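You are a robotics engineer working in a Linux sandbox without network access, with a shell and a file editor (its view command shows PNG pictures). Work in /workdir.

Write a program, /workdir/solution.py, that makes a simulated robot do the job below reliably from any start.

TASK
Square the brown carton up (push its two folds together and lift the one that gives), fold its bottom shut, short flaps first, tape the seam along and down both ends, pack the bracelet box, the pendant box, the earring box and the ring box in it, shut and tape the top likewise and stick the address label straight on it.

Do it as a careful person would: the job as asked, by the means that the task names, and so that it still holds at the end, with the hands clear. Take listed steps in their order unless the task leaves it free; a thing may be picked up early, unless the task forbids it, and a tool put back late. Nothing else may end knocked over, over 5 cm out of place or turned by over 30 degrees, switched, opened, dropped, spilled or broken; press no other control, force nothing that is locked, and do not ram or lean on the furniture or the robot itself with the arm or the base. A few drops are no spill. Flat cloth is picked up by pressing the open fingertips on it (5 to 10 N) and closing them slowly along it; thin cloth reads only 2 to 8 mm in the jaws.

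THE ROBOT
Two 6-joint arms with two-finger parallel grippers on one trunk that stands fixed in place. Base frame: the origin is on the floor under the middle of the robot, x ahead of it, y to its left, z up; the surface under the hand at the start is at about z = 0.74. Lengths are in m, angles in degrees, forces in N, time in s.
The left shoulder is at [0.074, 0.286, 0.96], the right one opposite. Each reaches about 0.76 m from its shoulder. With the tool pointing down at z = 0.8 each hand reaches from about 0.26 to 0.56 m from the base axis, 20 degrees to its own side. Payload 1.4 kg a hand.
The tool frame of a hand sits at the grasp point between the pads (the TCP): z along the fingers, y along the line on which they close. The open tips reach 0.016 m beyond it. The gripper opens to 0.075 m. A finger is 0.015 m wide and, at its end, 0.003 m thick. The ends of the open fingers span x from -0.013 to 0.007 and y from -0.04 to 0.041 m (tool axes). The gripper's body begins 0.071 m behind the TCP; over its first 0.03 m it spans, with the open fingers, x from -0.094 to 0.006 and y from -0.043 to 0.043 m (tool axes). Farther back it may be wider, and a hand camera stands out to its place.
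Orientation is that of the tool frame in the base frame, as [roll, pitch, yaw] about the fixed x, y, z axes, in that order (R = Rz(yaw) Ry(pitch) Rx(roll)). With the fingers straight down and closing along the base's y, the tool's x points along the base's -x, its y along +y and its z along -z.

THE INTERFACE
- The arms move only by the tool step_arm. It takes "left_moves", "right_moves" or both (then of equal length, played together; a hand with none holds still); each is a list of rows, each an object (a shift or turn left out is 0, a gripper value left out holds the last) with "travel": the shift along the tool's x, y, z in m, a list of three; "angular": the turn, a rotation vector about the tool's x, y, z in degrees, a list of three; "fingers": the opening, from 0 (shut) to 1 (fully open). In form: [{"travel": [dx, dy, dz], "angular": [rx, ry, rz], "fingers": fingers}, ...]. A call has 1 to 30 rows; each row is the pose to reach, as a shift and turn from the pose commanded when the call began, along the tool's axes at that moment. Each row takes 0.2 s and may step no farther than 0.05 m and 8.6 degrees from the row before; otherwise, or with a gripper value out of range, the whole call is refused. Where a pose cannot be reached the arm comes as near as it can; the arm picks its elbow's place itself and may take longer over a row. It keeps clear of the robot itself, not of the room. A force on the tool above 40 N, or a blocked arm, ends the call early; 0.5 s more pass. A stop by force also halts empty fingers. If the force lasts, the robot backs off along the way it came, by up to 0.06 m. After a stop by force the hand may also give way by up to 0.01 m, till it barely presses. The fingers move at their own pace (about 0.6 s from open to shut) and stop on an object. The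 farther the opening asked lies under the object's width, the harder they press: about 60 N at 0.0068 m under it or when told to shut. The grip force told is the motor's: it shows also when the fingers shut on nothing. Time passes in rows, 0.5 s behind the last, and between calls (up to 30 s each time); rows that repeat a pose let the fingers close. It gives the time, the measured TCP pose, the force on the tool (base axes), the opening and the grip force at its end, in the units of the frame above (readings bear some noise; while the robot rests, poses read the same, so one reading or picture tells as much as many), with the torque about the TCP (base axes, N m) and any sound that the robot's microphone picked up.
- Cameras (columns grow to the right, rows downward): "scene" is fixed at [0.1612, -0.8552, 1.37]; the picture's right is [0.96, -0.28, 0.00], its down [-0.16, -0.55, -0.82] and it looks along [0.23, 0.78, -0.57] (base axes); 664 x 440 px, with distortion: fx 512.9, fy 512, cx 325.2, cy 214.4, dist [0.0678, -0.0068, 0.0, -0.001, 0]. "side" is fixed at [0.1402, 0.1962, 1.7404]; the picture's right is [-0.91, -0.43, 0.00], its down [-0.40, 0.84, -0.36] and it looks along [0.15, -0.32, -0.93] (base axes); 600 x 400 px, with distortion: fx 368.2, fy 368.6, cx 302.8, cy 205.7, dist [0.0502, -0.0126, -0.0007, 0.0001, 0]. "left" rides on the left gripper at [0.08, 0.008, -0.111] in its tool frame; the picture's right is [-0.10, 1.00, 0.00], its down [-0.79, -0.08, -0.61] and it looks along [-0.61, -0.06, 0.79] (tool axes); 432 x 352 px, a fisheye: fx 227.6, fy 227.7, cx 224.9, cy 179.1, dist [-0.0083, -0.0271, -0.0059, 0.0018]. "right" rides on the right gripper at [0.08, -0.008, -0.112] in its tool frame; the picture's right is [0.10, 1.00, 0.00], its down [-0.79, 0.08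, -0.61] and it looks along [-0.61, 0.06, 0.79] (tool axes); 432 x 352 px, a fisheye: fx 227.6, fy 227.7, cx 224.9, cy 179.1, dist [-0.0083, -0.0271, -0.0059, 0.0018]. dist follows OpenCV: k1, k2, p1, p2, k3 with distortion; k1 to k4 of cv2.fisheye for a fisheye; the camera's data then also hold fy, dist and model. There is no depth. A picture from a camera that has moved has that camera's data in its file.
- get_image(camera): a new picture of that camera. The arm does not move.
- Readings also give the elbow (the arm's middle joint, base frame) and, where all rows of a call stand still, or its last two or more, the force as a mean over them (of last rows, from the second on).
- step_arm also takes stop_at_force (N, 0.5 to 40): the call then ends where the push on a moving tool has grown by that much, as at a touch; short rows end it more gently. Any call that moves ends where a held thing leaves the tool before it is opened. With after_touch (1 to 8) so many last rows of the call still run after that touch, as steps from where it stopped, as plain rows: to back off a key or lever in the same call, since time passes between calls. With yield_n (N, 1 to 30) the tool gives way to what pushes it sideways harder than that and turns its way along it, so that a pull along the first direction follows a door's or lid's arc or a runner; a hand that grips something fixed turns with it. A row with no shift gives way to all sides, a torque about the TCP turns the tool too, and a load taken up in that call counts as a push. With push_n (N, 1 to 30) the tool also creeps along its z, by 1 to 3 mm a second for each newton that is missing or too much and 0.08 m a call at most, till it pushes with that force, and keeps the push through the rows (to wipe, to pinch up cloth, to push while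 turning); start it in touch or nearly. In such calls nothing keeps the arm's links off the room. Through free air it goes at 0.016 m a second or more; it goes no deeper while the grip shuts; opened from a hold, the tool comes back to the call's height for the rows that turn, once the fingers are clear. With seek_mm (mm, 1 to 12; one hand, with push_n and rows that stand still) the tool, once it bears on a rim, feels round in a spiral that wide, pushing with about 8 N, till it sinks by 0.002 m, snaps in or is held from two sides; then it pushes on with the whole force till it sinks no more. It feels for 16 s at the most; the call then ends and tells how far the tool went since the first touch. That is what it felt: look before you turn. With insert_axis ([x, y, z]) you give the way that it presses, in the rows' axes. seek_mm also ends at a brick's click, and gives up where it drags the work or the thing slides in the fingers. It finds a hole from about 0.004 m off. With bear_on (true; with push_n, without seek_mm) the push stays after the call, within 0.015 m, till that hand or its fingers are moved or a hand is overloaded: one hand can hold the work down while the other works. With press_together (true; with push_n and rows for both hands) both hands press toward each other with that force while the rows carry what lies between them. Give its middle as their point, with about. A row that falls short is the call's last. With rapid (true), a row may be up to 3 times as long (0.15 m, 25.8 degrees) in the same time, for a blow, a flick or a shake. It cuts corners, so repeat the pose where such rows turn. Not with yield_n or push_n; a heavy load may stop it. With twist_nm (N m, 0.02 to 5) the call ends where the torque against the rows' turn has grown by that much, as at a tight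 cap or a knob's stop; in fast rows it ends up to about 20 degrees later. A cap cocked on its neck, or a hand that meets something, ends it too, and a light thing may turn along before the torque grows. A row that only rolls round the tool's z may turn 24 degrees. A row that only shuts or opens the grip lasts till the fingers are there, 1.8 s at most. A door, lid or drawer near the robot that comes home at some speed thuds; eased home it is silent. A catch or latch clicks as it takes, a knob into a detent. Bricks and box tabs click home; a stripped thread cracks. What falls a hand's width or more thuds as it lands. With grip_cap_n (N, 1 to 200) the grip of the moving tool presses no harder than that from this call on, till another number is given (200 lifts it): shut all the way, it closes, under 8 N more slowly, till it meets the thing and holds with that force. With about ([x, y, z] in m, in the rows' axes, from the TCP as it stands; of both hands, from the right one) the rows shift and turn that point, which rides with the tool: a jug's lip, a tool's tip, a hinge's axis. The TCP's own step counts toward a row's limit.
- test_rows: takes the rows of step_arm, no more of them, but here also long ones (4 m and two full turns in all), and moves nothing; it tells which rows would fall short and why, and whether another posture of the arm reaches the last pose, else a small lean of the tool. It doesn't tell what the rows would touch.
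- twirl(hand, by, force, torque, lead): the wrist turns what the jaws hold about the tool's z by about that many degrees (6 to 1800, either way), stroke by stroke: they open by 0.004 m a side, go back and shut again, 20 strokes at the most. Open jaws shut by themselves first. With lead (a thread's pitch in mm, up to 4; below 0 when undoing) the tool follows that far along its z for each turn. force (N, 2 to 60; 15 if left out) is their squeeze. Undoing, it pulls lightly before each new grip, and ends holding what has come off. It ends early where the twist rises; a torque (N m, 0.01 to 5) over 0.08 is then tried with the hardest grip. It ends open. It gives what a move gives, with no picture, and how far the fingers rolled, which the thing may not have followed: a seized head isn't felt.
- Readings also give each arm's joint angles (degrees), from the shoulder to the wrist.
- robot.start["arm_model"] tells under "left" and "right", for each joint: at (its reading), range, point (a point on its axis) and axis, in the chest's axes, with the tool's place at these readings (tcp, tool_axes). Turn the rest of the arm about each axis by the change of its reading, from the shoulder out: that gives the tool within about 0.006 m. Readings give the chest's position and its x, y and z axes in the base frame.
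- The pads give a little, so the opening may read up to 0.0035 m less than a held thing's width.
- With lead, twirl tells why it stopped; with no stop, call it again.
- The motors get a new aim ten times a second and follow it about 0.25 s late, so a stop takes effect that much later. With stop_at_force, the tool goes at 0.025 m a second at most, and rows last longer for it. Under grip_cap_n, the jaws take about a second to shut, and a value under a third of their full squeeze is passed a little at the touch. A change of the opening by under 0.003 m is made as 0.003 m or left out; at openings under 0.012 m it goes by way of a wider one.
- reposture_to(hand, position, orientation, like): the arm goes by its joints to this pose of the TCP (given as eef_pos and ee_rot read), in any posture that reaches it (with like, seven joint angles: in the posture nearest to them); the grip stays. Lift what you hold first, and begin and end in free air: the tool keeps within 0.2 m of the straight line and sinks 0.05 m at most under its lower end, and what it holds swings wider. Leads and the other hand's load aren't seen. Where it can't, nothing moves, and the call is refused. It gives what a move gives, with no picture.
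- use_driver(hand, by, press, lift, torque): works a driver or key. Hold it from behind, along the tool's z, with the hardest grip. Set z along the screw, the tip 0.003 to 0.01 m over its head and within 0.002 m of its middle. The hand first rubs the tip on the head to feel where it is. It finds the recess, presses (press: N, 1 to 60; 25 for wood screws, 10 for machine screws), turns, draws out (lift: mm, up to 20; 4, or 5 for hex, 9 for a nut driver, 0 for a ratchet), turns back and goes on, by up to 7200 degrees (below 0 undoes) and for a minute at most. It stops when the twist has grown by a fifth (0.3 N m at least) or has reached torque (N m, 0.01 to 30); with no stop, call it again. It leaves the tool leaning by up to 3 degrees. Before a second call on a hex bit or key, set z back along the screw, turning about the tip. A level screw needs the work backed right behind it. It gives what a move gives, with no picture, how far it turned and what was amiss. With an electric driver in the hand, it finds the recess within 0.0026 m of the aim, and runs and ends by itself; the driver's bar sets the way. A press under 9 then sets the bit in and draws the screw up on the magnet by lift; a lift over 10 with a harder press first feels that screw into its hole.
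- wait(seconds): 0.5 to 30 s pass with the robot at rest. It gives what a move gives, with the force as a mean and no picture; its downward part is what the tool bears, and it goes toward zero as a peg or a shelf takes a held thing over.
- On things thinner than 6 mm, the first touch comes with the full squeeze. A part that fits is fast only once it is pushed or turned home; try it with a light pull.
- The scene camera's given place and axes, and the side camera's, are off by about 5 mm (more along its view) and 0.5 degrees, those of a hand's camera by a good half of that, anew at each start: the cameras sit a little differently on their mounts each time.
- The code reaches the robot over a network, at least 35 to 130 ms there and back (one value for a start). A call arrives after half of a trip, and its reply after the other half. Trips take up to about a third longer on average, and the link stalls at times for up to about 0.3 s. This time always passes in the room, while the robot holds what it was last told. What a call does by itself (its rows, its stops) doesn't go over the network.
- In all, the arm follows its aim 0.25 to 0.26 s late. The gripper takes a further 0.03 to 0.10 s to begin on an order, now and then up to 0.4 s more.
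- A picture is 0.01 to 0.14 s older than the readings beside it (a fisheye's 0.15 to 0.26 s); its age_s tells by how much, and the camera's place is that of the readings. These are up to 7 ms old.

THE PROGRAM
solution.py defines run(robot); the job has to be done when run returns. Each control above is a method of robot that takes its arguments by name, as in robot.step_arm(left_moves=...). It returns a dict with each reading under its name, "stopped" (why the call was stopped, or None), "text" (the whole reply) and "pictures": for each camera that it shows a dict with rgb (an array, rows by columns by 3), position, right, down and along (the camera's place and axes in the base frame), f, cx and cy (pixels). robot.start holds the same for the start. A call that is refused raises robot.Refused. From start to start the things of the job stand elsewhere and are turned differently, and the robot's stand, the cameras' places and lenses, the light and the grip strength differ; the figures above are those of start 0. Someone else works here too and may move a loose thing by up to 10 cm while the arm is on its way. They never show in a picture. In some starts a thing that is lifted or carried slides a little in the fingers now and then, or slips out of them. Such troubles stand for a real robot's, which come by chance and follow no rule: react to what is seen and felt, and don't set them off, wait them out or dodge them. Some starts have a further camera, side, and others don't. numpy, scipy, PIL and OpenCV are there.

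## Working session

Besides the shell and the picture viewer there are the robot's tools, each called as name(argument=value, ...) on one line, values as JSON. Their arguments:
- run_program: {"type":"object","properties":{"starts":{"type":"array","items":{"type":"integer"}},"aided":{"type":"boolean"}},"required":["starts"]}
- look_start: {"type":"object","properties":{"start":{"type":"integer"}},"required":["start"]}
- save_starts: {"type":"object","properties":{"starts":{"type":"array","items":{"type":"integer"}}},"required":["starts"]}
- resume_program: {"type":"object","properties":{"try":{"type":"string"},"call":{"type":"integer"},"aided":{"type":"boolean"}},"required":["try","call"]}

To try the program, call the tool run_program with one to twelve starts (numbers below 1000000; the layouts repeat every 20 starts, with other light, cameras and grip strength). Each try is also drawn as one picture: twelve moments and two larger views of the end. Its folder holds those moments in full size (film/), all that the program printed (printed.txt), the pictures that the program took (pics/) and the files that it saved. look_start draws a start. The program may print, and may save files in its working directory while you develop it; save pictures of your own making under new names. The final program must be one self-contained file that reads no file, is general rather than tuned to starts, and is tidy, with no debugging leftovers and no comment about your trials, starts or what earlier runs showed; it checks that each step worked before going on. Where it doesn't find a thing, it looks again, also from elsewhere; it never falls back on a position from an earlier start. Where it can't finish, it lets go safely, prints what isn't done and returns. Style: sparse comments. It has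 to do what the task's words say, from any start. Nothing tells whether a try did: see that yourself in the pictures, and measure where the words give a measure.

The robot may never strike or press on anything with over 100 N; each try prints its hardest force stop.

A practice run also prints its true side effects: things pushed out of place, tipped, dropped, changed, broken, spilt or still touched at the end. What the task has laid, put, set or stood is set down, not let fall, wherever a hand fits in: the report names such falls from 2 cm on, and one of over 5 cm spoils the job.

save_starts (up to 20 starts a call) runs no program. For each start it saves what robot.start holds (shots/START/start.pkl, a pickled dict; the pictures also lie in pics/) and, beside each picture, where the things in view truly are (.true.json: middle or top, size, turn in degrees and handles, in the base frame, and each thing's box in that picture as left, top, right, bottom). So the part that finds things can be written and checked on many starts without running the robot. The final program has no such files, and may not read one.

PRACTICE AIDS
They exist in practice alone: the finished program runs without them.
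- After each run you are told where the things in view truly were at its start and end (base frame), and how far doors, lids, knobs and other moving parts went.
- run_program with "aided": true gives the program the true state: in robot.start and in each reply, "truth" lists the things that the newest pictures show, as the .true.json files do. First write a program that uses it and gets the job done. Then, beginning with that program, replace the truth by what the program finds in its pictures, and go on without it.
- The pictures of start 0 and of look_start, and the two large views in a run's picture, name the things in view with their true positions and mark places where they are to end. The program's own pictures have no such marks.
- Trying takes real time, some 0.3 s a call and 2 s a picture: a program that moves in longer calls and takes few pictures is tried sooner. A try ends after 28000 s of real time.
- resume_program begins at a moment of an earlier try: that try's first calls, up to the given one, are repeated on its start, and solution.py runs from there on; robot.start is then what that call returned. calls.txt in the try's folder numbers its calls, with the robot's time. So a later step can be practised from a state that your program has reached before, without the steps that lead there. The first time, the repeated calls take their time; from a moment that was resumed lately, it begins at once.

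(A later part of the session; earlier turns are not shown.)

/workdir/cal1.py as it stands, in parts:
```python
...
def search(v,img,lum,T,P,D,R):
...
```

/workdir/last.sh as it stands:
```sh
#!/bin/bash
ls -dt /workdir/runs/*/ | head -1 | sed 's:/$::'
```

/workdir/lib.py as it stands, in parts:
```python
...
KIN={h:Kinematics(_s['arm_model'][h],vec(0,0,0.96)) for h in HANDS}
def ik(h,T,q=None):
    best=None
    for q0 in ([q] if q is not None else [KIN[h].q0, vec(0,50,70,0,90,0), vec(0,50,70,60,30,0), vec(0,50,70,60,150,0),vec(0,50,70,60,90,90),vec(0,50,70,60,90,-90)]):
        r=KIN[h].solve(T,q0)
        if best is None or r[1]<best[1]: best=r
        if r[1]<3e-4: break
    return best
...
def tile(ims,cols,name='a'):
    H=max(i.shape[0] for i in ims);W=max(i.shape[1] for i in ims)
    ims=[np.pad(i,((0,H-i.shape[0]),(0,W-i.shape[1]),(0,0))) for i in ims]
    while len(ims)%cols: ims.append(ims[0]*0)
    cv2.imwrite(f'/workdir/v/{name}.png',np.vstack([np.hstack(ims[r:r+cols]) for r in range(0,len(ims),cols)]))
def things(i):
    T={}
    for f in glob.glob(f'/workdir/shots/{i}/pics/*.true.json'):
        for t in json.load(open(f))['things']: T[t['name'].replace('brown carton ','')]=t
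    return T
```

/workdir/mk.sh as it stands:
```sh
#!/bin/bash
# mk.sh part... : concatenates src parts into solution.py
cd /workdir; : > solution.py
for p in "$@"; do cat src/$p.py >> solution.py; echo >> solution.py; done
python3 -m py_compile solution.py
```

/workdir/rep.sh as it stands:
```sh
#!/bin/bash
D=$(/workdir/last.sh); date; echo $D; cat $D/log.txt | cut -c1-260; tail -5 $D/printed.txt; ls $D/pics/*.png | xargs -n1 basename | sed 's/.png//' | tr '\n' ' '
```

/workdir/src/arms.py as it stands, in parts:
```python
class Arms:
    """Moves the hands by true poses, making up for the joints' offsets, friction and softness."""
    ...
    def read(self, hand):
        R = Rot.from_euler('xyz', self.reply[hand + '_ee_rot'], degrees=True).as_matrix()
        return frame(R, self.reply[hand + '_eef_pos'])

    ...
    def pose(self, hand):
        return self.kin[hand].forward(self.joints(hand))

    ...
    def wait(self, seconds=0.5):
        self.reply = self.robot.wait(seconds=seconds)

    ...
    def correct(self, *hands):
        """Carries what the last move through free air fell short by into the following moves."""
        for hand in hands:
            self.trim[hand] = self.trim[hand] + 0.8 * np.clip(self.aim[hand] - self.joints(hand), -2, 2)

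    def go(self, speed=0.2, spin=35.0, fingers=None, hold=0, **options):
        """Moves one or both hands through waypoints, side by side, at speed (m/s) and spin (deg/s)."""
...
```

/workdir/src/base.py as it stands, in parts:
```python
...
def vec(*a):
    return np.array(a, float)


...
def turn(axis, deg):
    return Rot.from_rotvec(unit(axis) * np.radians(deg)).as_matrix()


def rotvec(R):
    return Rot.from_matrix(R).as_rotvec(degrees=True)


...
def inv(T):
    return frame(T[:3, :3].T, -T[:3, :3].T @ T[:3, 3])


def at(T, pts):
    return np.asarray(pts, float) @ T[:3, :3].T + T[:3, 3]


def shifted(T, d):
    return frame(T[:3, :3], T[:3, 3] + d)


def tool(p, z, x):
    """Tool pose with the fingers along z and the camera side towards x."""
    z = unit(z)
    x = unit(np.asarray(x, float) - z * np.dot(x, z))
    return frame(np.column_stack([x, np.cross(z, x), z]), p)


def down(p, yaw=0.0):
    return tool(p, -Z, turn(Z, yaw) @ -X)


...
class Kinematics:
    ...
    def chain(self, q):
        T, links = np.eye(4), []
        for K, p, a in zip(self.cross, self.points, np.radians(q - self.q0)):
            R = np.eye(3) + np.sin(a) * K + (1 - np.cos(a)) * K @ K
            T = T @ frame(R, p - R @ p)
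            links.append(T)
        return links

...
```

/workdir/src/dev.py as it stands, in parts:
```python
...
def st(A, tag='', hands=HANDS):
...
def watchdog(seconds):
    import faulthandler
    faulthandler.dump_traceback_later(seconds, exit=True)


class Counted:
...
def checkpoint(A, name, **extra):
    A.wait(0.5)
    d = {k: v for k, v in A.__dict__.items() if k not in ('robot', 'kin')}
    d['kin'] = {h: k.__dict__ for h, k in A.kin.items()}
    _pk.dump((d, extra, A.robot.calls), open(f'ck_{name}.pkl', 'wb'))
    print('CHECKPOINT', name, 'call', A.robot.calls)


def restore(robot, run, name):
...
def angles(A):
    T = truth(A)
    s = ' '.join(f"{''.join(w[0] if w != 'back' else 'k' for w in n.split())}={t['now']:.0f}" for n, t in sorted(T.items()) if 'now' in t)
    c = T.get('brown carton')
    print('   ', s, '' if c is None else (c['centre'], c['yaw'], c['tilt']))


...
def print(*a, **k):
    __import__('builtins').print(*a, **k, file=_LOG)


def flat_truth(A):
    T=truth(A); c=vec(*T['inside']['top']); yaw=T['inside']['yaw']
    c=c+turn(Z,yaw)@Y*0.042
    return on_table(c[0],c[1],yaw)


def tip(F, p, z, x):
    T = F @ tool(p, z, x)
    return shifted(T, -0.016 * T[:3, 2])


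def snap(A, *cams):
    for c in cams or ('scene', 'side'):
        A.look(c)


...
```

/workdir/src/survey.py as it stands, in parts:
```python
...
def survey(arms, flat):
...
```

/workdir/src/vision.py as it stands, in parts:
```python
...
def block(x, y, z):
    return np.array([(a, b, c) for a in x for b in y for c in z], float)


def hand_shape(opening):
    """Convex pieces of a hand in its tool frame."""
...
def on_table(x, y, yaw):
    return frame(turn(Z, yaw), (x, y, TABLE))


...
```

```bash
cd /workdir; cat > maps.py <<'E'
exec(open('lib.py').read())
import builtins; P=builtins.print
ims=[]
S=380
def px(p): return (int((0.42-p[1])*S), int((0.8-p[0])*S))
def rect(im,c,size,yaw,col):
    T=on_table(c[0],c[1],yaw); pts=at(T,[(sx*size[0]/2,sy*size[1]/2,0) for sx,sy in((-1,-1),(1,-1),(1,1),(-1,1))])
    cv2.polylines(im,[np.array([px(p) for p in pts])],True,col,1)
for i in range(20):
    T=things(i); im=np.full((int(0.8*S),int(1.1*S),3),255,np.uint8)
    if i==8: 
        for n,t in T.items(): P(n,{k:v for k,v in t.items() if k not in('name','box')})
    cv2.rectangle(im,px((0.163,0.42)),px((0,-0.68)),(200,200,200),-1)
    for y in(0.3,-0.3): cv2.circle(im,px((0.06,y)),int(0.475*S),(220,220,160),1); cv2.circle(im,px((0.06,y)),4,(0,0,0),-1)
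    t=T['inside']; c=vec(*t['top'])+turn(Z,t['yaw'])@vec(0.07,0.042,0); rect(im,c,(0.34,0.239),t['yaw'],(0,90,160))
    for n,t in T.items():
        c=t.get('centre',t.get('top'))
        if n.endswith(' box') and 'size' in t: rect(im,c,t['size'],t['yaw'],(0,140,0))
        if 'feeder' in n or 'label' in n or 'gun' in n or 'board' in n: rect(im,c,t['size'],t['yaw'],(0,0,220))
    cv2.putText(im,str(i),(4,16),0,0.6,(0,0,0),1); cv2.rectangle(im,(0,0),im.shape[1::-1],(0,0,0),1)
    ims.append(im)
tile(ims,4)
E
python3 maps.py | cut -c1-250
```

```text
brown carton {'centre': [0.415, -0.17, 0.742], 'size': [0.2, 0.096, 0.004], 'yaw': -90.0, 'tilt': 0, 'foot_top_z': [0.74, 0.743]}
bracelet box {'centre': [0.6, -0.24, 0.753], 'size': [0.12, 0.042, 0.026], 'yaw': -88.0, 'tilt': 0, 'foot_top_z': [0.74, 0.766]}
inside {'top': [0.373, -0.17, 0.813], 'size': [0.188, 0.128], 'yaw': -90.0}
pendant box {'centre': [0.588, -0.088, 0.755], 'size': [0.056, 0.08, 0.03], 'yaw': -180.0, 'tilt': 0, 'foot_top_z': [0.74, 0.77]}
earring box {'centre': [0.335, 0.187, 0.754], 'size': [0.052, 0.066, 0.028], 'yaw': 80.0, 'tilt': 0, 'foot_top_z': [0.74, 0.768]}
ring box {'centre': [0.381, 0.097, 0.759], 'size': [0.05, 0.05, 0.038], 'yaw': 13.0, 'tilt': 0, 'foot_top_z': [0.74, 0.778]}
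address label {'centre': [0.548, 0.035, 0.815], 'size': [0.06, 0.1, 0.0], 'yaw': -90.0, 'tilt': 0, 'foot_top_z': [0.814, 0.816]}
care box {'centre': [0.425, 0.405, 0.755], 'size': [0.2, 0.26, 0.03], 'yaw': -90.0, 'tilt': 0, 'foot_top_z': [0.74, 0.77]}
left bottom flap {'centre': [0.335, -0.14, 0.748], 'handles': [[0.308, -0.162, 0.749]], 'moves': 'turns', 'axis': [0.0, -1.0, 0.03], 'pivot': [0.371, -0.14, 0.748], 'now': 0.0, 'shut_open': [90.0, 0.0]}
front bottom flap {'centre': [0.331, -0.17, 0.742], 'handles': [[0.304, -0.138, 0.742]], 'moves': 'turns', 'axis': [0.0, 1.0, 0.0], 'pivot': [0.367, -0.17, 0.742], 'now': 0.0, 'shut_open': [90.0, 0.0]}
left wall {'centre': [0.415, -0.14, 0.748], 'moves': 'turns', 'axis': [-1.0, 0.0, 0.0], 'pivot': [0.415, -0.21, 0.749], 'now': 2.0, 'shut_open': [90.0, 0.0]}
back bottom flap {'centre': [0.331, -0.31, 0.751], 'handles': [[0.304, -0.342, 0.751]], 'moves': 'turns', 'axis': [0.0, -1.0, 0.0], 'pivot': [0.367, -0.31, 0.751], 'now': 0.0, 'shut_open': [90.0, 0.0]}
right bottom flap {'centre': [0.335, -0.34, 0.744], 'handles': [[0.308, -0.318, 0.743]], 'moves': 'turns', 'axis': [0.0, 1.0, -0.03], 'pivot': [0.371, -0.34, 0.744], 'now': -0.0, 'shut_open': [90.0, 0.0]}
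back wall {'centre': [0.415, -0.31, 0.751], 'moves': 'turns', 'axis': [-1.0, 0.0, 0.0], 'pivot': [0.415, -0.41, 0.749], 'now': 178.0, 'shut_open': [90.0, 0.0]}
left top flap {'centre': [0.495, -0.14, 0.748], 'handles': [[0.522, -0.14, 0.748]], 'moves': 'turns', 'axis': [0.0, 1.0, -0.03], 'pivot': [0.459, -0.14, 0.748], 'now': 0.0, 'shut_open': [90.0, 0.0]}
right wall {'centre': [0.415, -0.34, 0.744], 'moves': 'turns', 'axis': [-1.0, 0.0, 0.0], 'pivot': [0.415, -0.27, 0.743], 'now': 2.0, 'shut_open': [90.0, 0.0]}
```

View /workdir/v/a.png

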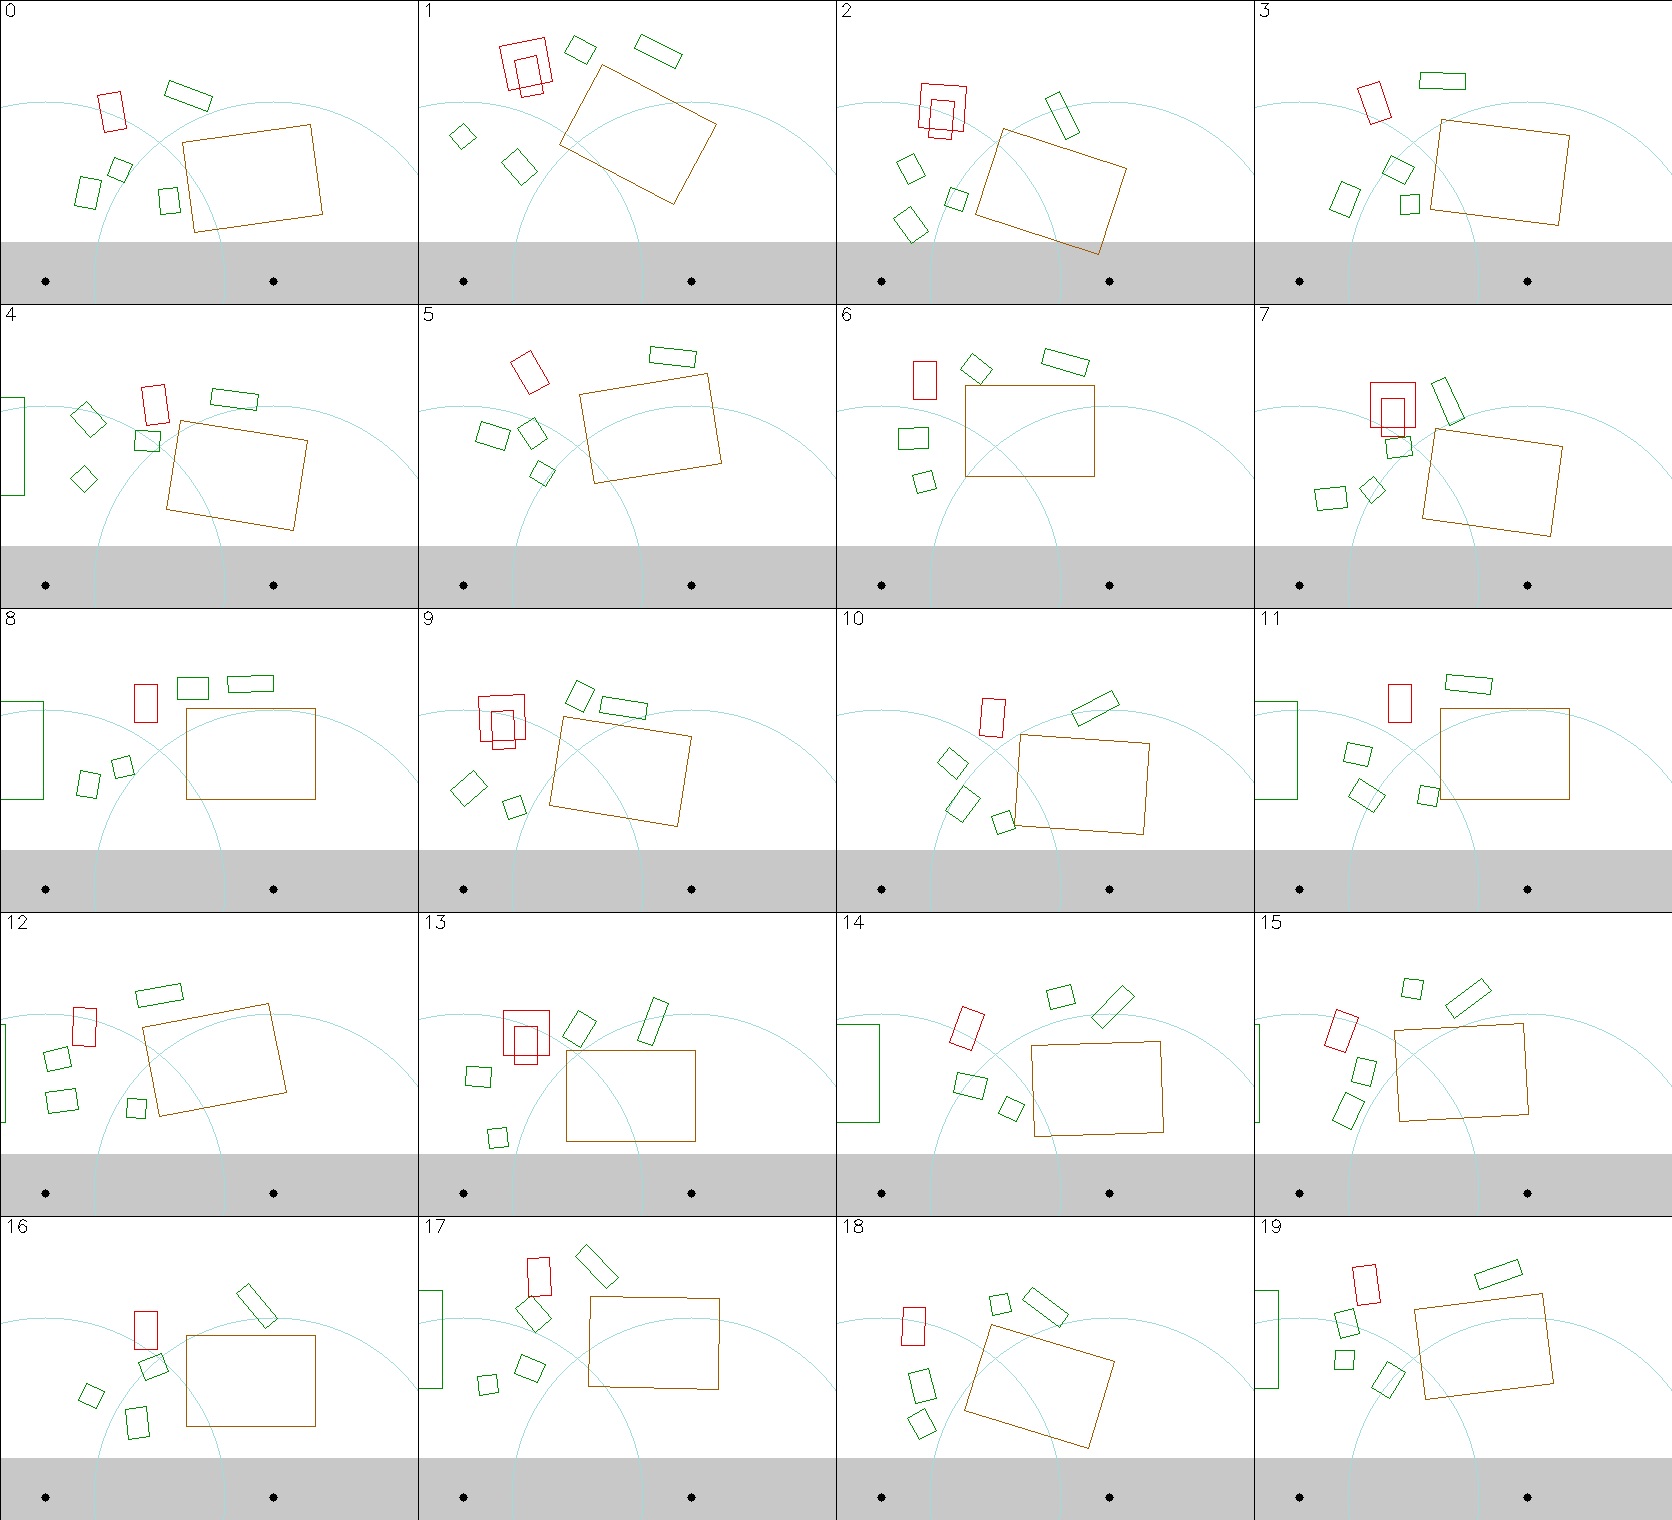

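```bash
cd /workdir; cat runs/022_start8/log.txt | cut -c1-420 | head -20; cat > t.py <<'E'
exec(open('lib.py').read())
import builtins; P=builtins.print
F=on_table(0.415,-0.17,-90)
P(KIN['left'].points, KIN['left'].limits, KIN['left'].q0)
for z,x in [((0.3,0.4,-1),(-1,0.15,0)),((0.3,0.3,-1),(-1,0.3,0)),((0.4,0.2,-1),(-1,0.6,0)),((0.3,0.15,-1),(-1,1,0))]:
    T=tip(F,(0,-0.135,0.0),z,x); q,m=ik('left',T); k=KIN['left']
    P(z,x,np.round(q),m); P(np.array([at(L,p) for L,p in zip(k.chain(q),k.points)])[2:])
    for piece in hand_shape(0): 
        w=at(T,piece); P('   ',w[w[:,0].argmin()])
E
python3 t.py
```

```text
   TEXT 36 left hand out of reach, approached as far as the arm can: row 4 (row 4: the arm would meet the robot's body; short by 0.006 m and 0.0 degrees)
[59.7] above stop=None | l p[ 0.261 -0.166  0.791] lag[0 0 0] 0.0d F[ 1 -1  3] w0.0 | r p[ 0.307 -0.425  0.786] lag[0 0 0] 0.0d F[ 1 -1  2] w0.0
      corner [  -3.6 -139.6   36.7]
   TEXT 37 left hand out of reach, approached as far as the arm can: row 1 (row 1: the arm would meet the robot's body; short by 0.017 m and 2.0 degrees)
[60.5] down stop=None | l p[ 0.261 -0.173  0.793] lag[0 0 0] 0.0d F[ 1 -2  3] w0.0 | r p[ 0.309 -0.427  0.774] lag[0 0 0] 0.0d F[0 1 3] w0.0
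      corner [   4.  -140.2   38. ]
   TEXT 38 left hand out of reach, approached as far as the arm can: row 1 (row 1: the arm would meet the robot's body; short by 0.018 m and 1.0 degrees)
[61.4] start stop=None | l p[ 0.264 -0.173  0.791] lag[0 0 0] 0.0d F[ 1 -2  2] w0.0 | r p[ 0.31  -0.427  0.773] lag[ 1  0 -1] 0.4d F[1 0 4] w0.0
      corner [   3.5 -137.1   36.4]
[62.8] mid stop=None | l p[ 0.273 -0.166  0.792] lag[  0   3 -11] 0.9d F[-1  0 -3] w0.0 | r p[ 0.31  -0.428  0.773] lag[ 2 -1 -1] 0.5d F[1 1 4] w0.0
      corner [  -3.2 -128.1   37.7]
[64.7] adv stop=None | l p[ 0.291 -0.167  0.797] lag[0 2 1] 1.1d F[-5 12  2] w0.0 | r p[ 0.309 -0.428  0.773] lag[ 1 -1 -1] 0.5d F[0 2 2] w0.0
      corner [  -1.8 -109.9   42.2]
    kbf=0 kw=178 fbf=0 lbf=0 lw=2 rbf=-0 rtf=-0 rw=2 ([0.415, -0.17, 0.742], -90.0, 0)
[65.9] land stop=None | l p[ 0.295 -0.167  0.791] lag[1 2 0] 1.1d F[-5 11  2] w0.0 | r p[ 0.309 -0.428  0.773] lag[ 1 -1 -1] 0.5d F[1 1 4] w0.0
      corner [  -2.4 -105.4   36. ]
    kbf=0 kw=178 fbf=0 lbf=0 ltf=0 lw=2 rbf=-0 rw=2 ([0.415, -0.17, 0.742], -90.0, 0)
[67.2] press stop=None | l p[ 0.29  -0.161  0.772] lag[ -6   8 -20] 2.9d F[-3  7  6] w0.0 | r p[ 0.309 -0.428  0.773] lag[ 1 -1 -1] 0.5d F[0 0 2] w0.0
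      corner [  -8.8 -111.8   17.3]
    kbf=0 kw=178 fbf=-0 lbf=0 ltf=0 lw=2 rbf=-0 rw=2 ([0.415, -0.17, 0.742], -90.0, 0)
[[0.06   0.3    0.9191]
 [0.0741 0.2858 0.96  ]
 [0.1329 0.2263 1.2104]
 [0.3101 0.0473 1.1968]
 [0.3385 0.0188 1.1232]
 [0.3105 0.0462 1.0876]] [[-148.  173.]
 [ -88.  118.]
 [   2.  175.]
 [ -88.   88.]
 [   2.  178.]
 [-118.  118.]] [45.28 18.47 88.37 72.58 89.08 44.48]
(0.3, 0.4, -1) (-1, 0.15, 0) [ 73.  56.  78.  24. 105. -31.] 0.00012573735643265849
[[ 0.1313  0.0716  1.1071]
 [ 0.1963 -0.1364  0.9801]
 [ 0.2156 -0.1979  0.9264]
 [ 0.2173 -0.1724  0.8801]]
    [ 0.1762 -0.2224  0.8439]
    [ 0.1548 -0.1768  0.9446]
    [ 0.221  -0.06    0.8601]
    [ 0.2081 -0.1395  0.8821]
    [ 0.2182 -0.2019  0.7986]
    [ 0.2016 -0.2322  0.8257]
    [ 0.2435 -0.2057  0.8099]
    [ 0.2134 -0.234   0.8309]
(0.3, 0.3, -1) (-1, 0.3, 0) [ 71.  56.  77.  26. 100. -39.] 1.4390084614428775e-05
[[ 0.136   0.0734  1.1075]
 [ 0.2061 -0.1354  0.9846]
 [ 0.2263 -0.1952  0.9294]
 [ 0.2243 -0.1699  0.8829]]
    [ 0.1752 -0.2126  0.8473]
    [ 0.1648 -0.1687  0.9506]
    [ 0.2418 -0.0582  0.8667]
    [ 0.2196 -0.1361  0.8866]
    [ 0.2174 -0.1959  0.8007]
    [ 0.1982 -0.2249  0.8275]
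    [ 0.2425 -0.2034  0.8105]
    [ 0.2099 -0.2284  0.8321]
(0.4, 0.2, -1) (-1, 0.6, 0) [ 70.  52.  86.  18.  93. -54.] 0.00014325941845044966
[[ 0.1387  0.0865  1.1232]
 [ 0.2112 -0.1102  0.983 ]
 [ 0.2343 -0.1722  0.9314]
 [ 0.2281 -0.1512  0.8832]]
    [ 0.1693 -0.1809  0.8493]
    [ 0.172  -0.1328  0.9511]
    [ 0.2738 -0.0485  0.8632]
    [ 0.2325 -0.1174  0.8858]
    [ 0.2137 -0.177   0.8018]
    [ 0.188  -0.1993  0.8297]
    [ 0.2361 -0.1905  0.8117]
    [ 0.1985 -0.2055  0.8343]
(0.3, 0.15, -1) (-1, 1, 0) [ 70.  54.  79.  28.  92. -66.] 2.0771627903847604e-05
[[ 0.1399  0.0792  1.1134]
 [ 0.2142 -0.1262  0.9872]
 [ 0.235  -0.1834  0.9295]
 [ 0.2272 -0.1581  0.8836]]
    [ 0.165  -0.1708  0.8453]
    [ 0.1733 -0.1367  0.9524]
    [ 0.2934 -0.0652  0.8772]
    [ 0.2381 -0.1264  0.8904]
    [ 0.2111 -0.1706  0.7995]
    [ 0.1805 -0.1902  0.8239]
    [ 0.23   -0.1894  0.8079]
    [ 0.1892 -0.199   0.8279]
```

```bash
cd /workdir; cat > src/y.py <<'E'
import re
def run(robot):
    watchdog(300)
    A,e=restore(robot,'005_start8','cal'); F=e['F']
    A.go(left=down((0.33,0.05,0.92),-45),fingers=0)
    def probe(T,d):
        cur=A.sent['left']; poses=[shifted(T,Z*0.1)]+[shifted(T,vec(*d)*0.005*i) for i in range(29)]
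        rows=[{'travel':(inv(cur)@P)[:3,3].tolist(),'angular':rotvec((inv(cur)@P)[:3,:3]).tolist()} for P in poses]
        r=robot.test_rows(left_moves=rows); t=r['text'].replace('\n',' / ')
        m=re.search(r'[Rr]ows? (\d+)',t)
        if not m: print('   none',t[:200]); return
        P=poses[int(m.group(1))-1]; pts=at(P,HAND0); low=pts[pts[:,2]<0.88]
        print('   tcp',P[:3,3].round(3),'minx low',low[low[:,0].argmin()].round(3) if len(low) else None,'minx',pts[pts[:,0].argmin()].round(3),t[:130])
    for z,x in [((0,0,-1),(-1,0,0)),((0,0,-1),(0,1,0)),((0,0,-1),(0.7,0.7,0)),((0.4,-0.3,-1),(0.15,1,0)),((0.4,0,-1),(0,1,0)),((1,0,-1),(-1,0,0)),((1,0,-1),(0,1,0)),((0,-1,-1),(0,1,0)),((0,-1,-0.3),(0,0,1))]:
        print(z,x)
        probe(tool((0.32,0.0,0.77),z,x),(-1,0,0))
    print('top')
    probe(tool((0.14,0.0,0.96),(0,0,-1),(0,1,0)),(0,0,-1))
HAND0=np.vstack(hand_shape(0))
E
./mk.sh base arms vision survey dev y
```

```text
(no output)
```

resume_program(try="005_start8", call=34, aided=true)

```text
start 8: the program ran to its end; ended at 58 s after 11 calls; force stops 0; side effects: none; picture: runs/023_start8/film.png
truly, at the start (base frame, m): brown carton middle [0.415, -0.17, 0.742], turned -90.0 degrees; bracelet box middle [0.6, -0.24, 0.753], turned -88.0 degrees; brown carton inside top [0.373, -0.17, 0.813], turned -90.0 degrees; pendant box middle [0.588, -0.088, 0.755], turned -180.0 degrees; earring box middle [0.335, 0.187, 0.754], turned 80.0 degrees; ring box middle [0.381, 0.097, 0.759], turned 13.0 degrees; address label middle [0.548, 0.035, 0.815], turned -90.0 degrees; care box middle [0.425, 0.405, 0.755], turned -90.0 degrees; brown carton left bottom flap middle [0.335, -0.14, 0.748], turned to 0.0 degrees (shut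 90.0, open 0.0); brown carton front bottom flap middle [0.331, -0.17, 0.742], turned to 0.0 degrees (shut 90.0, open 0.0); brown carton left wall middle [0.415, -0.14, 0.748], turned to 2.0 degrees (shut 90.0, open 0.0); brown carton back bottom flap middle [0.331, -0.31, 0.751], turned to 0.0 degrees (shut 90.0, open 0.0); brown carton right bottom flap middle [0.335, -0.34, 0.744], turned to -0.0 degrees (shut 90.0, open 0.0); brown carton back wall middle [0.415, -0.31, 0.751], turned to 178.0 degrees (shut 90.0, open 0.0); brown carton left top flap middle [0.495, -0.14, 0.748], turned to 0.0 degrees (shut 90.0, open 0.0); brown carton right wall middle [0.415, -0.34, 0.744], turned to 2.0 degrees (shut 90.0, open 0.0)
truly, at the end (base frame, m): brown carton middle [0.415, -0.17, 0.742], turned -90.0 degrees; bracelet box middle [0.6, -0.24, 0.753], turned -88.0 degrees; brown carton inside top [0.373, -0.17, 0.813], turned -90.0 degrees; pendant box middle [0.588, -0.088, 0.755], turned -180.0 degrees; earring box middle [0.335, 0.187, 0.754], turned 80.0 degrees; ring box middle [0.381, 0.097, 0.759], turned 13.0 degrees; address label middle [0.548, 0.035, 0.815], turned -90.0 degrees; brown carton back bottom flap middle [0.331, -0.31, 0.751], turned to 0.0 degrees (shut 90.0, open 0.0); brown carton right bottom flap middle [0.335, -0.34, 0.744], turned to -0.0 degrees (shut 90.0, open 0.0); brown carton left bottom flap middle [0.335, -0.14, 0.748], turned to 0.0 degrees (shut 90.0, open 0.0); brown carton back wall middle [0.415, -0.31, 0.751], turned to 178.0 degrees (shut 90.0, open 0.0); brown carton right wall middle [0.415, -0.34, 0.744], turned to 2.0 degrees (shut 90.0, open 0.0); brown carton left wall middle [0.415, -0.14, 0.748], turned to 2.0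 degrees (shut 90.0, open 0.0); brown carton front bottom flap middle [0.331, -0.17, 0.742], turned to 0.0 degrees (shut 90.0, open 0.0); label feeder middle [0.581, 0.035, 0.777], turned -90.0 degrees; brown carton left top flap middle [0.495, -0.14, 0.748], turned to 0.0 degrees (shut 90.0, open 0.0)
truly, parts that move: brown carton left bottom flap turns from 90 (shut) to 0 (open) degrees: 0 at the start, 0 to 0 on the way, 0 at the end; brown carton front bottom flap turns from 90 (shut) to 0 (open) degrees: 0 at the start, 0 to 0 on the way, 0 at the end; brown carton left wall turns from 90 (shut) to 0 (open) degrees: 2 at the start, 2 to 2 on the way, 2 at the end; brown carton back bottom flap turns from 90 (shut) to 0 (open) degrees: 0 at the start, 0 to 0 on the way, 0 at the end; brown carton right bottom flap turns from 90 (shut) to 0 (open) degrees: -0 at the start, -0 to -0 on the way, -0 at the end; brown carton back wall turns from 90 (shut) to 0 (open) degrees: 178 at the start, 178 to 178 on the way, 178 at the end; brown carton left top flap turns from 90 (shut) to 0 (open) degrees: 0 at the start, 0 to 0 on the way, 0 at the end; brown carton right wall turns from 90 (shut) to 0 (open) degrees: 2 at the start, 2 to 2 on the way, 2 at the end
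```

```bash
cd /workdir; ./rep.sh
```

```text
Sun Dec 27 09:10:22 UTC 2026
/workdir/runs/023_start8
(0, 0, -1) (-1, 0, 0)
   none every row is in reach
(0, 0, -1) (0, 1, 0)
   tcp [0.2  0.   0.77] minx low [ 0.155 -0.094  0.87 ] minx [ 0.155 -0.094  0.87 ] left hand would fall short: row 26, 27, 28, 29, 30 (row 26: the arm would meet the robot's body; short by 0.007 m and 0.0 degrees;
(0, 0, -1) (0.7, 0.7, 0)
   tcp [0.25 0.   0.77] minx low [ 0.152 -0.035  0.87 ] minx [ 0.152 -0.035  0.87 ] left hand would fall short: row 16, 17, 18, 19, 20, 21, 22, 23, 24, 25, 26, 27, 28, 29, 30 (row 16: the arm would meet the robot's
(0.4, -0.3, -1) (0.15, 1, 0)
   tcp [0.245 0.    0.77 ] minx low [ 0.147 -0.057  0.86 ] minx [ 0.125 -0.011  0.96 ] left hand would fall short: row 17, 18, 19, 20, 21, 22, 23, 24, 25, 26, 27, 28, 29, 30 (row 17: the arm would meet the robot's bod
(0.4, 0, -1) (0, 1, 0)
   tcp [0.23 0.   0.77] minx low [ 0.151 -0.094  0.846] minx [ 0.124 -0.075  0.954] left hand would fall short: row 20, 21, 22, 23, 24, 25, 26, 27, 28, 29, 30 (row 20: the arm would meet the robot's body; short by 
(1, 0, -1) (-1, 0, 0)
   tcp [0.32 0.   0.77] minx low [ 0.147 -0.02   0.798] minx [ 0.147 -0.02   0.798] left hand would fall short: row 2, 3, 4, 5, 6, 7, 8, 9, 10, 11, 12, 13, 14, 15, 16, 17, 18, 19, 20, 21, 22, 23, 24, 25, 26, 27, 28
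(1, 0, -1) (0, 1, 0)
   tcp [0.285 0.    0.77 ] minx low [0.17  0.068 0.856] minx [ 0.115 -0.075  0.897] left hand would fall short: row 9, 10, 11, 12, 13, 14, 15, 16, 17, 18, 19, 20, 21, 22, 23, 24, 25, 26, 27, 28, 29, 30 (row 9: the 
(0, -1, -1) (0, 1, 0)
   tcp [0.195 0.    0.77 ] minx low [0.15  0.076 0.836] minx [0.15  0.004 0.907] left hand would fall short: row 27, 28, 29, 30 (row 27: the arm would meet the robot's body; short by 0.008 m and 0.0 degrees; no 
(0, -1, -0.3) (0, 0, 1)
   tcp [0.32 0.   0.87] minx low [0.275 0.123 0.809] minx [0.275 0.123 0.809] left hand would fall short: row 1, 2, 3, 4, 5, 6, 7, 8, 9, 10, 11, 12, 13, 14, 15, 16, 17, 18, 19, 20, 21, 22, 23, 24, 25, 26, 27,
top
   tcp [0.14 0.   1.06] minx low None minx [ 0.095 -0.094  1.16 ] left hand would fall short: row 1, 2, 20, 21, 22, 23, 24, 25, 26, 27, 28, 29, 30 (row 1: joint 4 at its end (1 is at the shoulder)ls: cannot access '/workdir/runs/023_start8/pics/*.png': No such file or directory
basename: missing operand
Try 'basename --help' for more information.
```

```bash
cd /workdir
cat > src/x.py <<'E'
CORN=block((-0.005,0.007),(-0.0025,0.0025),(0.016,))
def run(robot):
    watchdog(700)
    A=Arms(Counted(robot)); F=survey(A,flat_truth(A)); checkpoint(A,'cal',F=F); print('true',flat_truth(A)[:3,3])
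    TL=tool((0,0,0),(0.3,0.42,-1),(-1,0.15,0)); cl=CORN[np.argmax(at(TL,CORN)@vec(0,1,-0.5))]
    L=lambda a,b,z: F@shifted(TL,vec(a,b,z)-at(TL,cl))
    def where(tag):
        p=at(inv(F)@A.pose('left'),cl); st(A,tag); print('      corner',np.round(p*1000,1)); return p
    R=lambda a,z,b=-0.1: tip(F,(a,b,z),(-0.5,0.1,-1),-Y)
    C=lambda t,r=0.128: R(0.1+r*np.cos(np.radians(t)),r*np.sin(np.radians(t)))
    A.go(left=L(0.0,-0.135,0.16),right=R(0.255,0.16),fingers=0)
    A.go(left=L(0.0,-0.135,0.03),right=R(0.255,0.03),hold=1); where('above')
    A.go(left=L(0.0,-0.135,-0.002),right=R(0.25,0.002),speed=0.03,hold=1); z0=where('down')[2]-0.002
    line=lambda s: L(0.0,-0.1175+s*0.9,z0+0.008-s*0.35)
    A.go(left=line(-0.035),speed=0.05,hold=1); where('start')
    A.go(left=line(-0.012),speed=0.03,hold=1); where('mid'); A.correct('left')
    A.go(left=line(0.008),speed=0.02,hold=1); p=where('adv'); angles(A)
    A.go(left=L(0.0,-0.107,z0),speed=0.02,hold=1); p=where('land'); angles(A)
    A.go(left=L(0.0,p[1],z0+0.002),speed=0.02,hold=2,push=dict(left=-Z*12)); p=where('press'); angles(A)
    snap(A,'left')
    A.go(right=C(1),speed=0.02,hold=1); st(A,'touch'); angles(A)
    for t in (8,15,22,30):
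        A.go(right=C(t),speed=0.03,hold=1); st(A,f't{t}'); angles(A)
    snap(A,'scene','left')
    checkpoint(A,'sq',F=F)
    A.go(right=R(0.26,0.06),speed=0.05,hold=2); st(A,'off'); angles(A)
    A.wait(3); snap(A,'scene'); A.wait(); angles(A)
E
./mk.sh base arms vision survey dev x
```

```text
(no output)
```

run_program(starts=[17], aided=true)

```text
start 17: the program ran to its end; ended at 83 s after 55 calls; force stops 0; side effects: parcel front bottom is still touched; picture: runs/024_start17/film.png
truly, at the start (base frame, m): brown carton middle [0.468, -0.131, 0.742], turned -91.0 degrees; bracelet box middle [0.666, -0.05, 0.753], turned 44.0 degrees; brown carton inside top [0.426, -0.131, 0.813], turned -91.0 degrees; pendant box middle [0.543, 0.116, 0.755], turned 130.0 degrees; earring box middle [0.398, 0.126, 0.754], turned -22.0 degrees; ring box middle [0.356, 0.236, 0.759], turned -83.0 degrees; address label middle [0.639, 0.101, 0.815], turned -88.0 degrees; brown carton front bottom flap middle [0.384, -0.13, 0.742], turned to 0.0 degrees (shut 90.0, open 0.0); brown carton left bottom flap middle [0.389, -0.1, 0.748], turned to 0.0 degrees (shut 90.0, open 0.0); brown carton back bottom flap middle [0.382, -0.27, 0.751], turned to 0.0 degrees (shut 90.0, open 0.0); care box middle [0.475, 0.455, 0.755], turned -90.0 degrees; brown carton left wall middle [0.469, -0.101, 0.748], turned to 2.0 degrees (shut 90.0, open 0.0); brown carton right bottom flap middle [0.386, -0.3, 0.744], turned to -0.0 degrees (shut 90.0, open 0.0); brown carton back wall middle [0.466, -0.271, 0.751], turned to 178.0 degrees (shut 90.0, open 0.0); brown carton right wall middle [0.466, -0.302, 0.744], turned to 2.0 degrees (shut 90.0, open 0.0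); brown carton left top flap middle [0.549, -0.103, 0.748], turned to 0.0 degrees (shut 90.0, open 0.0)
truly, at the end (base frame, m): brown carton middle [0.477, -0.134, 0.742], turned -90.0 degrees; bracelet box middle [0.666, -0.05, 0.753], turned 44.0 degrees; brown carton inside top [0.434, -0.134, 0.813], turned -90.0 degrees; pendant box middle [0.543, 0.116, 0.755], turned 130.0 degrees; earring box middle [0.398, 0.126, 0.754], turned -22.0 degrees; ring box middle [0.356, 0.236, 0.759], turned -83.0 degrees; address label middle [0.639, 0.101, 0.815], turned -88.0 degrees; brown carton front bottom flap middle [0.393, -0.133, 0.742], turned to -0.1 degrees (shut 90.0, open 0.0); brown carton left bottom flap middle [0.397, -0.103, 0.752], turned to 0.2 degrees (shut 90.0, open 0.0); brown carton right bottom flap middle [0.396, -0.303, 0.749], turned to 1.1 degrees (shut 90.0, open 0.0); brown carton left wall middle [0.477, -0.103, 0.752], turned to 5.4 degrees (shut 90.0, open 0.0); brown carton back bottom flap middle [0.392, -0.273, 0.759], turned to -1.3 degrees (shut 90.0, open 0.0); brown carton right wall middle [0.475, -0.304, 0.748], turned to 5.4 degrees (shut 90.0, open 0.0); brown carton back wall middle [0.476, -0.273, 0.759], turned to 174.6 degrees (shut 90.0, open 0.0); red tape gun middle [0.509, -0.485, 0.769], turned 21.0 degrees; brown carton left top flap middle [0.557, -0.104, 0.752], turned to 0.0 degrees (shut 90.0, open 0.0)
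truly, parts that move: brown carton front bottom flap turns from 90 (shut) to 0 (open) degrees: 0 at the start, -0.1 to 0 on the way, -0.1 at the end; brown carton left bottom flap turns from 90 (shut) to 0 (open) degrees: 0 at the start, 0 to 0.2 on the way, 0.2 at the end; brown carton back bottom flap turns from 90 (shut) to 0 (open) degrees: 0 at the start, -1.3 to 0 on the way, -1.3 at the end; brown carton left wall turns from 90 (shut) to 0 (open) degrees: 2 at the start, 2 to 24 on the way, 5.4 at the end; brown carton right bottom flap turns from 90 (shut) to 0 (open) degrees: -0 at the start, -0.1 to 2.4 on the way, 1.1 at the end; brown carton back wall turns from 90 (shut) to 0 (open) degrees: 178 at the start, 156 to 178 on the way, 174.6 at the end; brown carton right wall turns from 90 (shut) to 0 (open) degrees: 2 at the start, 2 to 24 on the way, 5.4 at the end; brown carton left top flap turns from 90 (shut) to 0 (open) degrees: 0 at the start, 0 to 0 on the way, 0 at the end
```

```bash
cd /workdir; ./rep.sh
```

```text
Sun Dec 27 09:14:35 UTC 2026
/workdir/runs/024_start17
scene 0.65 [  0.8   3.4 -23.6   1.5  -0.6  -0.3]
side 1.0 [15.  -4.8  4.8  0.3  0.2 -0.6]
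left 0.34 [ -55.7 -102.4  101.7   18.3   -3.2    5.9]
left 0.41 [ -70.9  -89.6 -126.1    3.8  -19.6   12. ]
left 0.75 [-8.   3.5  1.5 -0.3  2.3  2.8]
left 0.49 [ -43.3 -109.9  -58.4    8.4  -12.     9.1]
left 0.99 [ 0.4 -4.5  5.4 -0.3  1.5  2.7]
left 0.8 [11.7 -4.3 12.5  1.7  2.4  3.2]
left 0.93 [ 3.9  1.4  9.3 -0.3  3.2  2. ]
right 0.79 [-5.4 -7.1  5.1 -1.8 -2.3  0.8]
right 0.76 [-14.9  -4.1   8.2  -1.4  -2.2  -0.8]
right 0.8 [-18.9  -3.1   4.9   1.8  -3.5   0.2]
right 0.76 [-19.8  -3.2  -1.    0.4  -4.7   0.2]
right 0.95 [-8.9 -2.2  0.2 -1.  -3.6 -0.1]
right 0.71 [-2.7 -2.3 12.9  1.6 -2.2  0.9]
right 0.79 [-7.6 -6.6  0.2 -1.5 -2.  -0.3]
misfit [ 0.9  0.7 11.7  1.5 16.8  0.6  1.3  1.2  0.5  0.8  0.8  0.7  0.4  1.3  0.9] 
offset {'left': array([-1.1829,  1.0724, -1.0712,  0.3472, -0.2355,  1.4912]), 'right': array([ 0.818 , -0.5424,  0.073 , -2.7194,  1.314 ,  0.8182])} 
flat [ 0.482  -0.1255  0.74  ] -91.23854623955243
CHECKPOINT cal call 34
true [ 0.468  -0.1317  0.74  ]
[57.9] above stop=None | l p[ 0.333 -0.123  0.781] lag[-4  2 -4] 0.7d F[-1 -2  2] w0.0 | r p[ 0.372 -0.384  0.781] lag[-3  1 -4] 0.5d F[1 0 2] w0.0
      corner [  -1.8 -138.9   26.4]
[59.9] down stop=None | l p[ 0.335 -0.126  0.759] lag[-2 -2  6] 0.5d F[-2  0  6] w0.0 | r p[ 0.374 -0.382  0.758] lag[-1 -2  2] 0.5d F[ 0 -2  6] w0.0
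      corner [   1.9 -136.9    4.2]
[61.3] start stop=None | l p[ 0.322 -0.121  0.77 ] lag[-1  3 -7] 0.8d F[ 4 -7 -4] w0.0 | r p[ 0.374 -0.382  0.758] lag[-1 -2  2] 0.6d F[ 0 -2  6] w0.0
      corner [  -3.4 -150.3   15.7]
[62.9] mid stop=None | l p[ 0.343 -0.126  0.772] lag[-1 -2  3] 0.5d F[-5  9  1] w0.0 | r p[ 0.374 -0.382  0.758] lag[-1 -2  2] 0.6d F[ 0 -2  6] w0.0
      corner [   1.7 -129.4   17.3]
[64.7] adv stop=None | l p[ 0.36  -0.128  0.764] lag[-2 -3  2] 0.4d F[-6  9  2] w0.0 | r p[ 0.374 -0.382  0.758] lag[-1 -2  2] 0.6d F[ 0 -2  6] w0.0
      corner [   2.9 -112.2    9.2]
    kbf=0 kw=178 fbf=0 lbf=0 ltf=0 lw=2 rbf=-0 rtf=-0 rw=2 
[65.9] land stop=None | l p[ 0.364 -0.131  0.763] lag[-1 -6  6] 0.6d F[-5  6  4] w0.0 | r p[ 0.374 -0.382  0.758] lag[-1 -2  2] 0.7d F[ 0 -2  7] w0.0
      corner [   5.9 -108.2    8.4]
    kbf=0 kw=178 fbf=-0 lbf=0 ltf=0 lw=2 rbf=-0 rtf=-0 rw=2 
[67.1] press stop=None | l p[ 0.362 -0.131  0.76 ] lag[-2 -6  1] 1.1d F[-2 -3 16] w0.0 | r p[ 0.374 -0.382  0.758] lag[-1 -2  2] 0.7d F[-1 -2  6] w0.0
      corner [   6.  -110.5    5.2]
    kbf=0 kw=178 fbf=-0 lbf=0 ltf=0 lw=2 rbf=-0 rtf=-0 rw=2 
[69.2] touch stop=None | l p[ 0.362 -0.131  0.76 ] lag[-2 -6  2] 1.2d F[-2 -2 17] w0.0 | r p[ 0.375 -0.376  0.757] lag[  0 -18   1] 2.6d F[  3 -11   0] w0.0
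    kbf=0 kw=178 fbf=-0 lbf=0 lw=2 rbf=-0 rtf=-0 rw=2 ([0.475, -0.136, 0.742], -91.0, 0)
[70.6] t8 stop=None | l p[ 0.362 -0.13   0.76 ] lag[-2 -5  1] 1.1d F[-3 -2 15] w0.0 | r p[ 0.379 -0.376  0.766] lag[  3 -19  -6] 3.5d F[-1 -5 -5] w0.0
    kbf=-0 kw=175 fbf=-0 lbf=0 lw=5 rbf=1 rtf=-0 rw=5 ([0.476, -0.134, 0.742], -91.0, 0)
[72.0] t15 stop=None | l p[ 0.363 -0.13   0.76 ] lag[-1 -5  2] 1.2d F[-2 -1 16] w0.0 | r p[ 0.38  -0.373  0.782] lag[  4 -19  -5] 4.0d F[-2 -6 -6] w0.0
    kbf=-0 kw=168 fbf=-0 lbf=0 lw=12 rbf=1 rtf=-0 rw=12 ([0.476, -0.134, 0.742], -90.0, 0)
[73.4] t22 stop=None | l p[ 0.363 -0.131  0.76 ] lag[-1 -6  2] 1.3d F[-2 -1 16] w0.0 | r p[ 0.38  -0.369  0.796] lag[  4 -20  -7] 4.2d F[ 5 -9 -4] w0.0
    kbf=-1 kw=163 fbf=-0 lbf=0 lw=17 rbf=2 rtf=-0 rw=17 ([0.476, -0.134, 0.742], -90.0, 0)
[74.8] t30 stop=None | l p[ 0.364 -0.13   0.76 ] lag[ 0 -5  2] 1.2d F[-3 -1 16] w0.0 | r p[ 0.38  -0.363  0.811] lag[  4 -22  -7] 4.5d F[ 1 -9 -3] w0.0
    kbf=-1 kw=156 fbf=-0 lbf=0 lw=24 rbf=2 rtf=-0 rw=24 ([0.476, -0.134, 0.742], -90.0, 0)
CHECKPOINT sq call 51
[78.1] off stop=None | l p[ 0.363 -0.13   0.76 ] lag[-1 -5  1] 1.1d F[-3 -1 16] w0.0 | r p[ 0.372 -0.392  0.813] lag[-2 -2 -2] 1.2d F[-8  6  2] w0.0
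    kbf=-1 kw=175 fbf=-0 lbf=0 ltf=0 lw=5 rbf=1 rw=5 ([0.476, -0.134, 0.742], -90.0, 0)
    kbf=-1 kw=175 fbf=-0 lbf=0 ltf=0 lw=5 rbf=1 rw=5 ([0.477, -0.134, 0.742], -90.0, 0)
000_left 000_right 000_scene 000_side 002_scene 003_side 005_left 008_left 010_left 013_left 015_left 018_left 020_left 024_right 027_right 029_right 032_right 034_right 037_right 039_right 054_left 061_scene 062_left 067_scene 
```

```bash
cd /workdir
cat > src/x.py <<'E'
def run(robot):
    watchdog(700)
    A,e=restore(robot,'024_start17','sq'); F=on_table(0.478,-0.134+0.008,-90)
    R=lambda a,z,b=-0.06: tip(F,(a,b,z),(-0.6,0.1,-1),-Y)
    C=lambda t,r=0.12,o=0.008: R(0.1+r*np.cos(np.radians(t))+o*np.sin(np.radians(t)),r*np.sin(np.radians(t))-o*np.cos(np.radians(t)))
    last=30
    for top in (60,90,105,120,135):
        A.go(right=[C(t) for t in range(last,top+1,5)],speed=0.06,hold=1); snap(A,'side'); st(A,f't{top}',['right']); A.wait(); angles(A)
        last=max(top-65,10)
        A.go(right=[C(t) for t in range(top,last-1,-5)],speed=0.08,hold=1); snap(A,'scene'); A.wait(); angles(A)
        A.wait(5); angles(A)
E
./mk.sh base arms vision survey dev x
```

```text
(no output)
```

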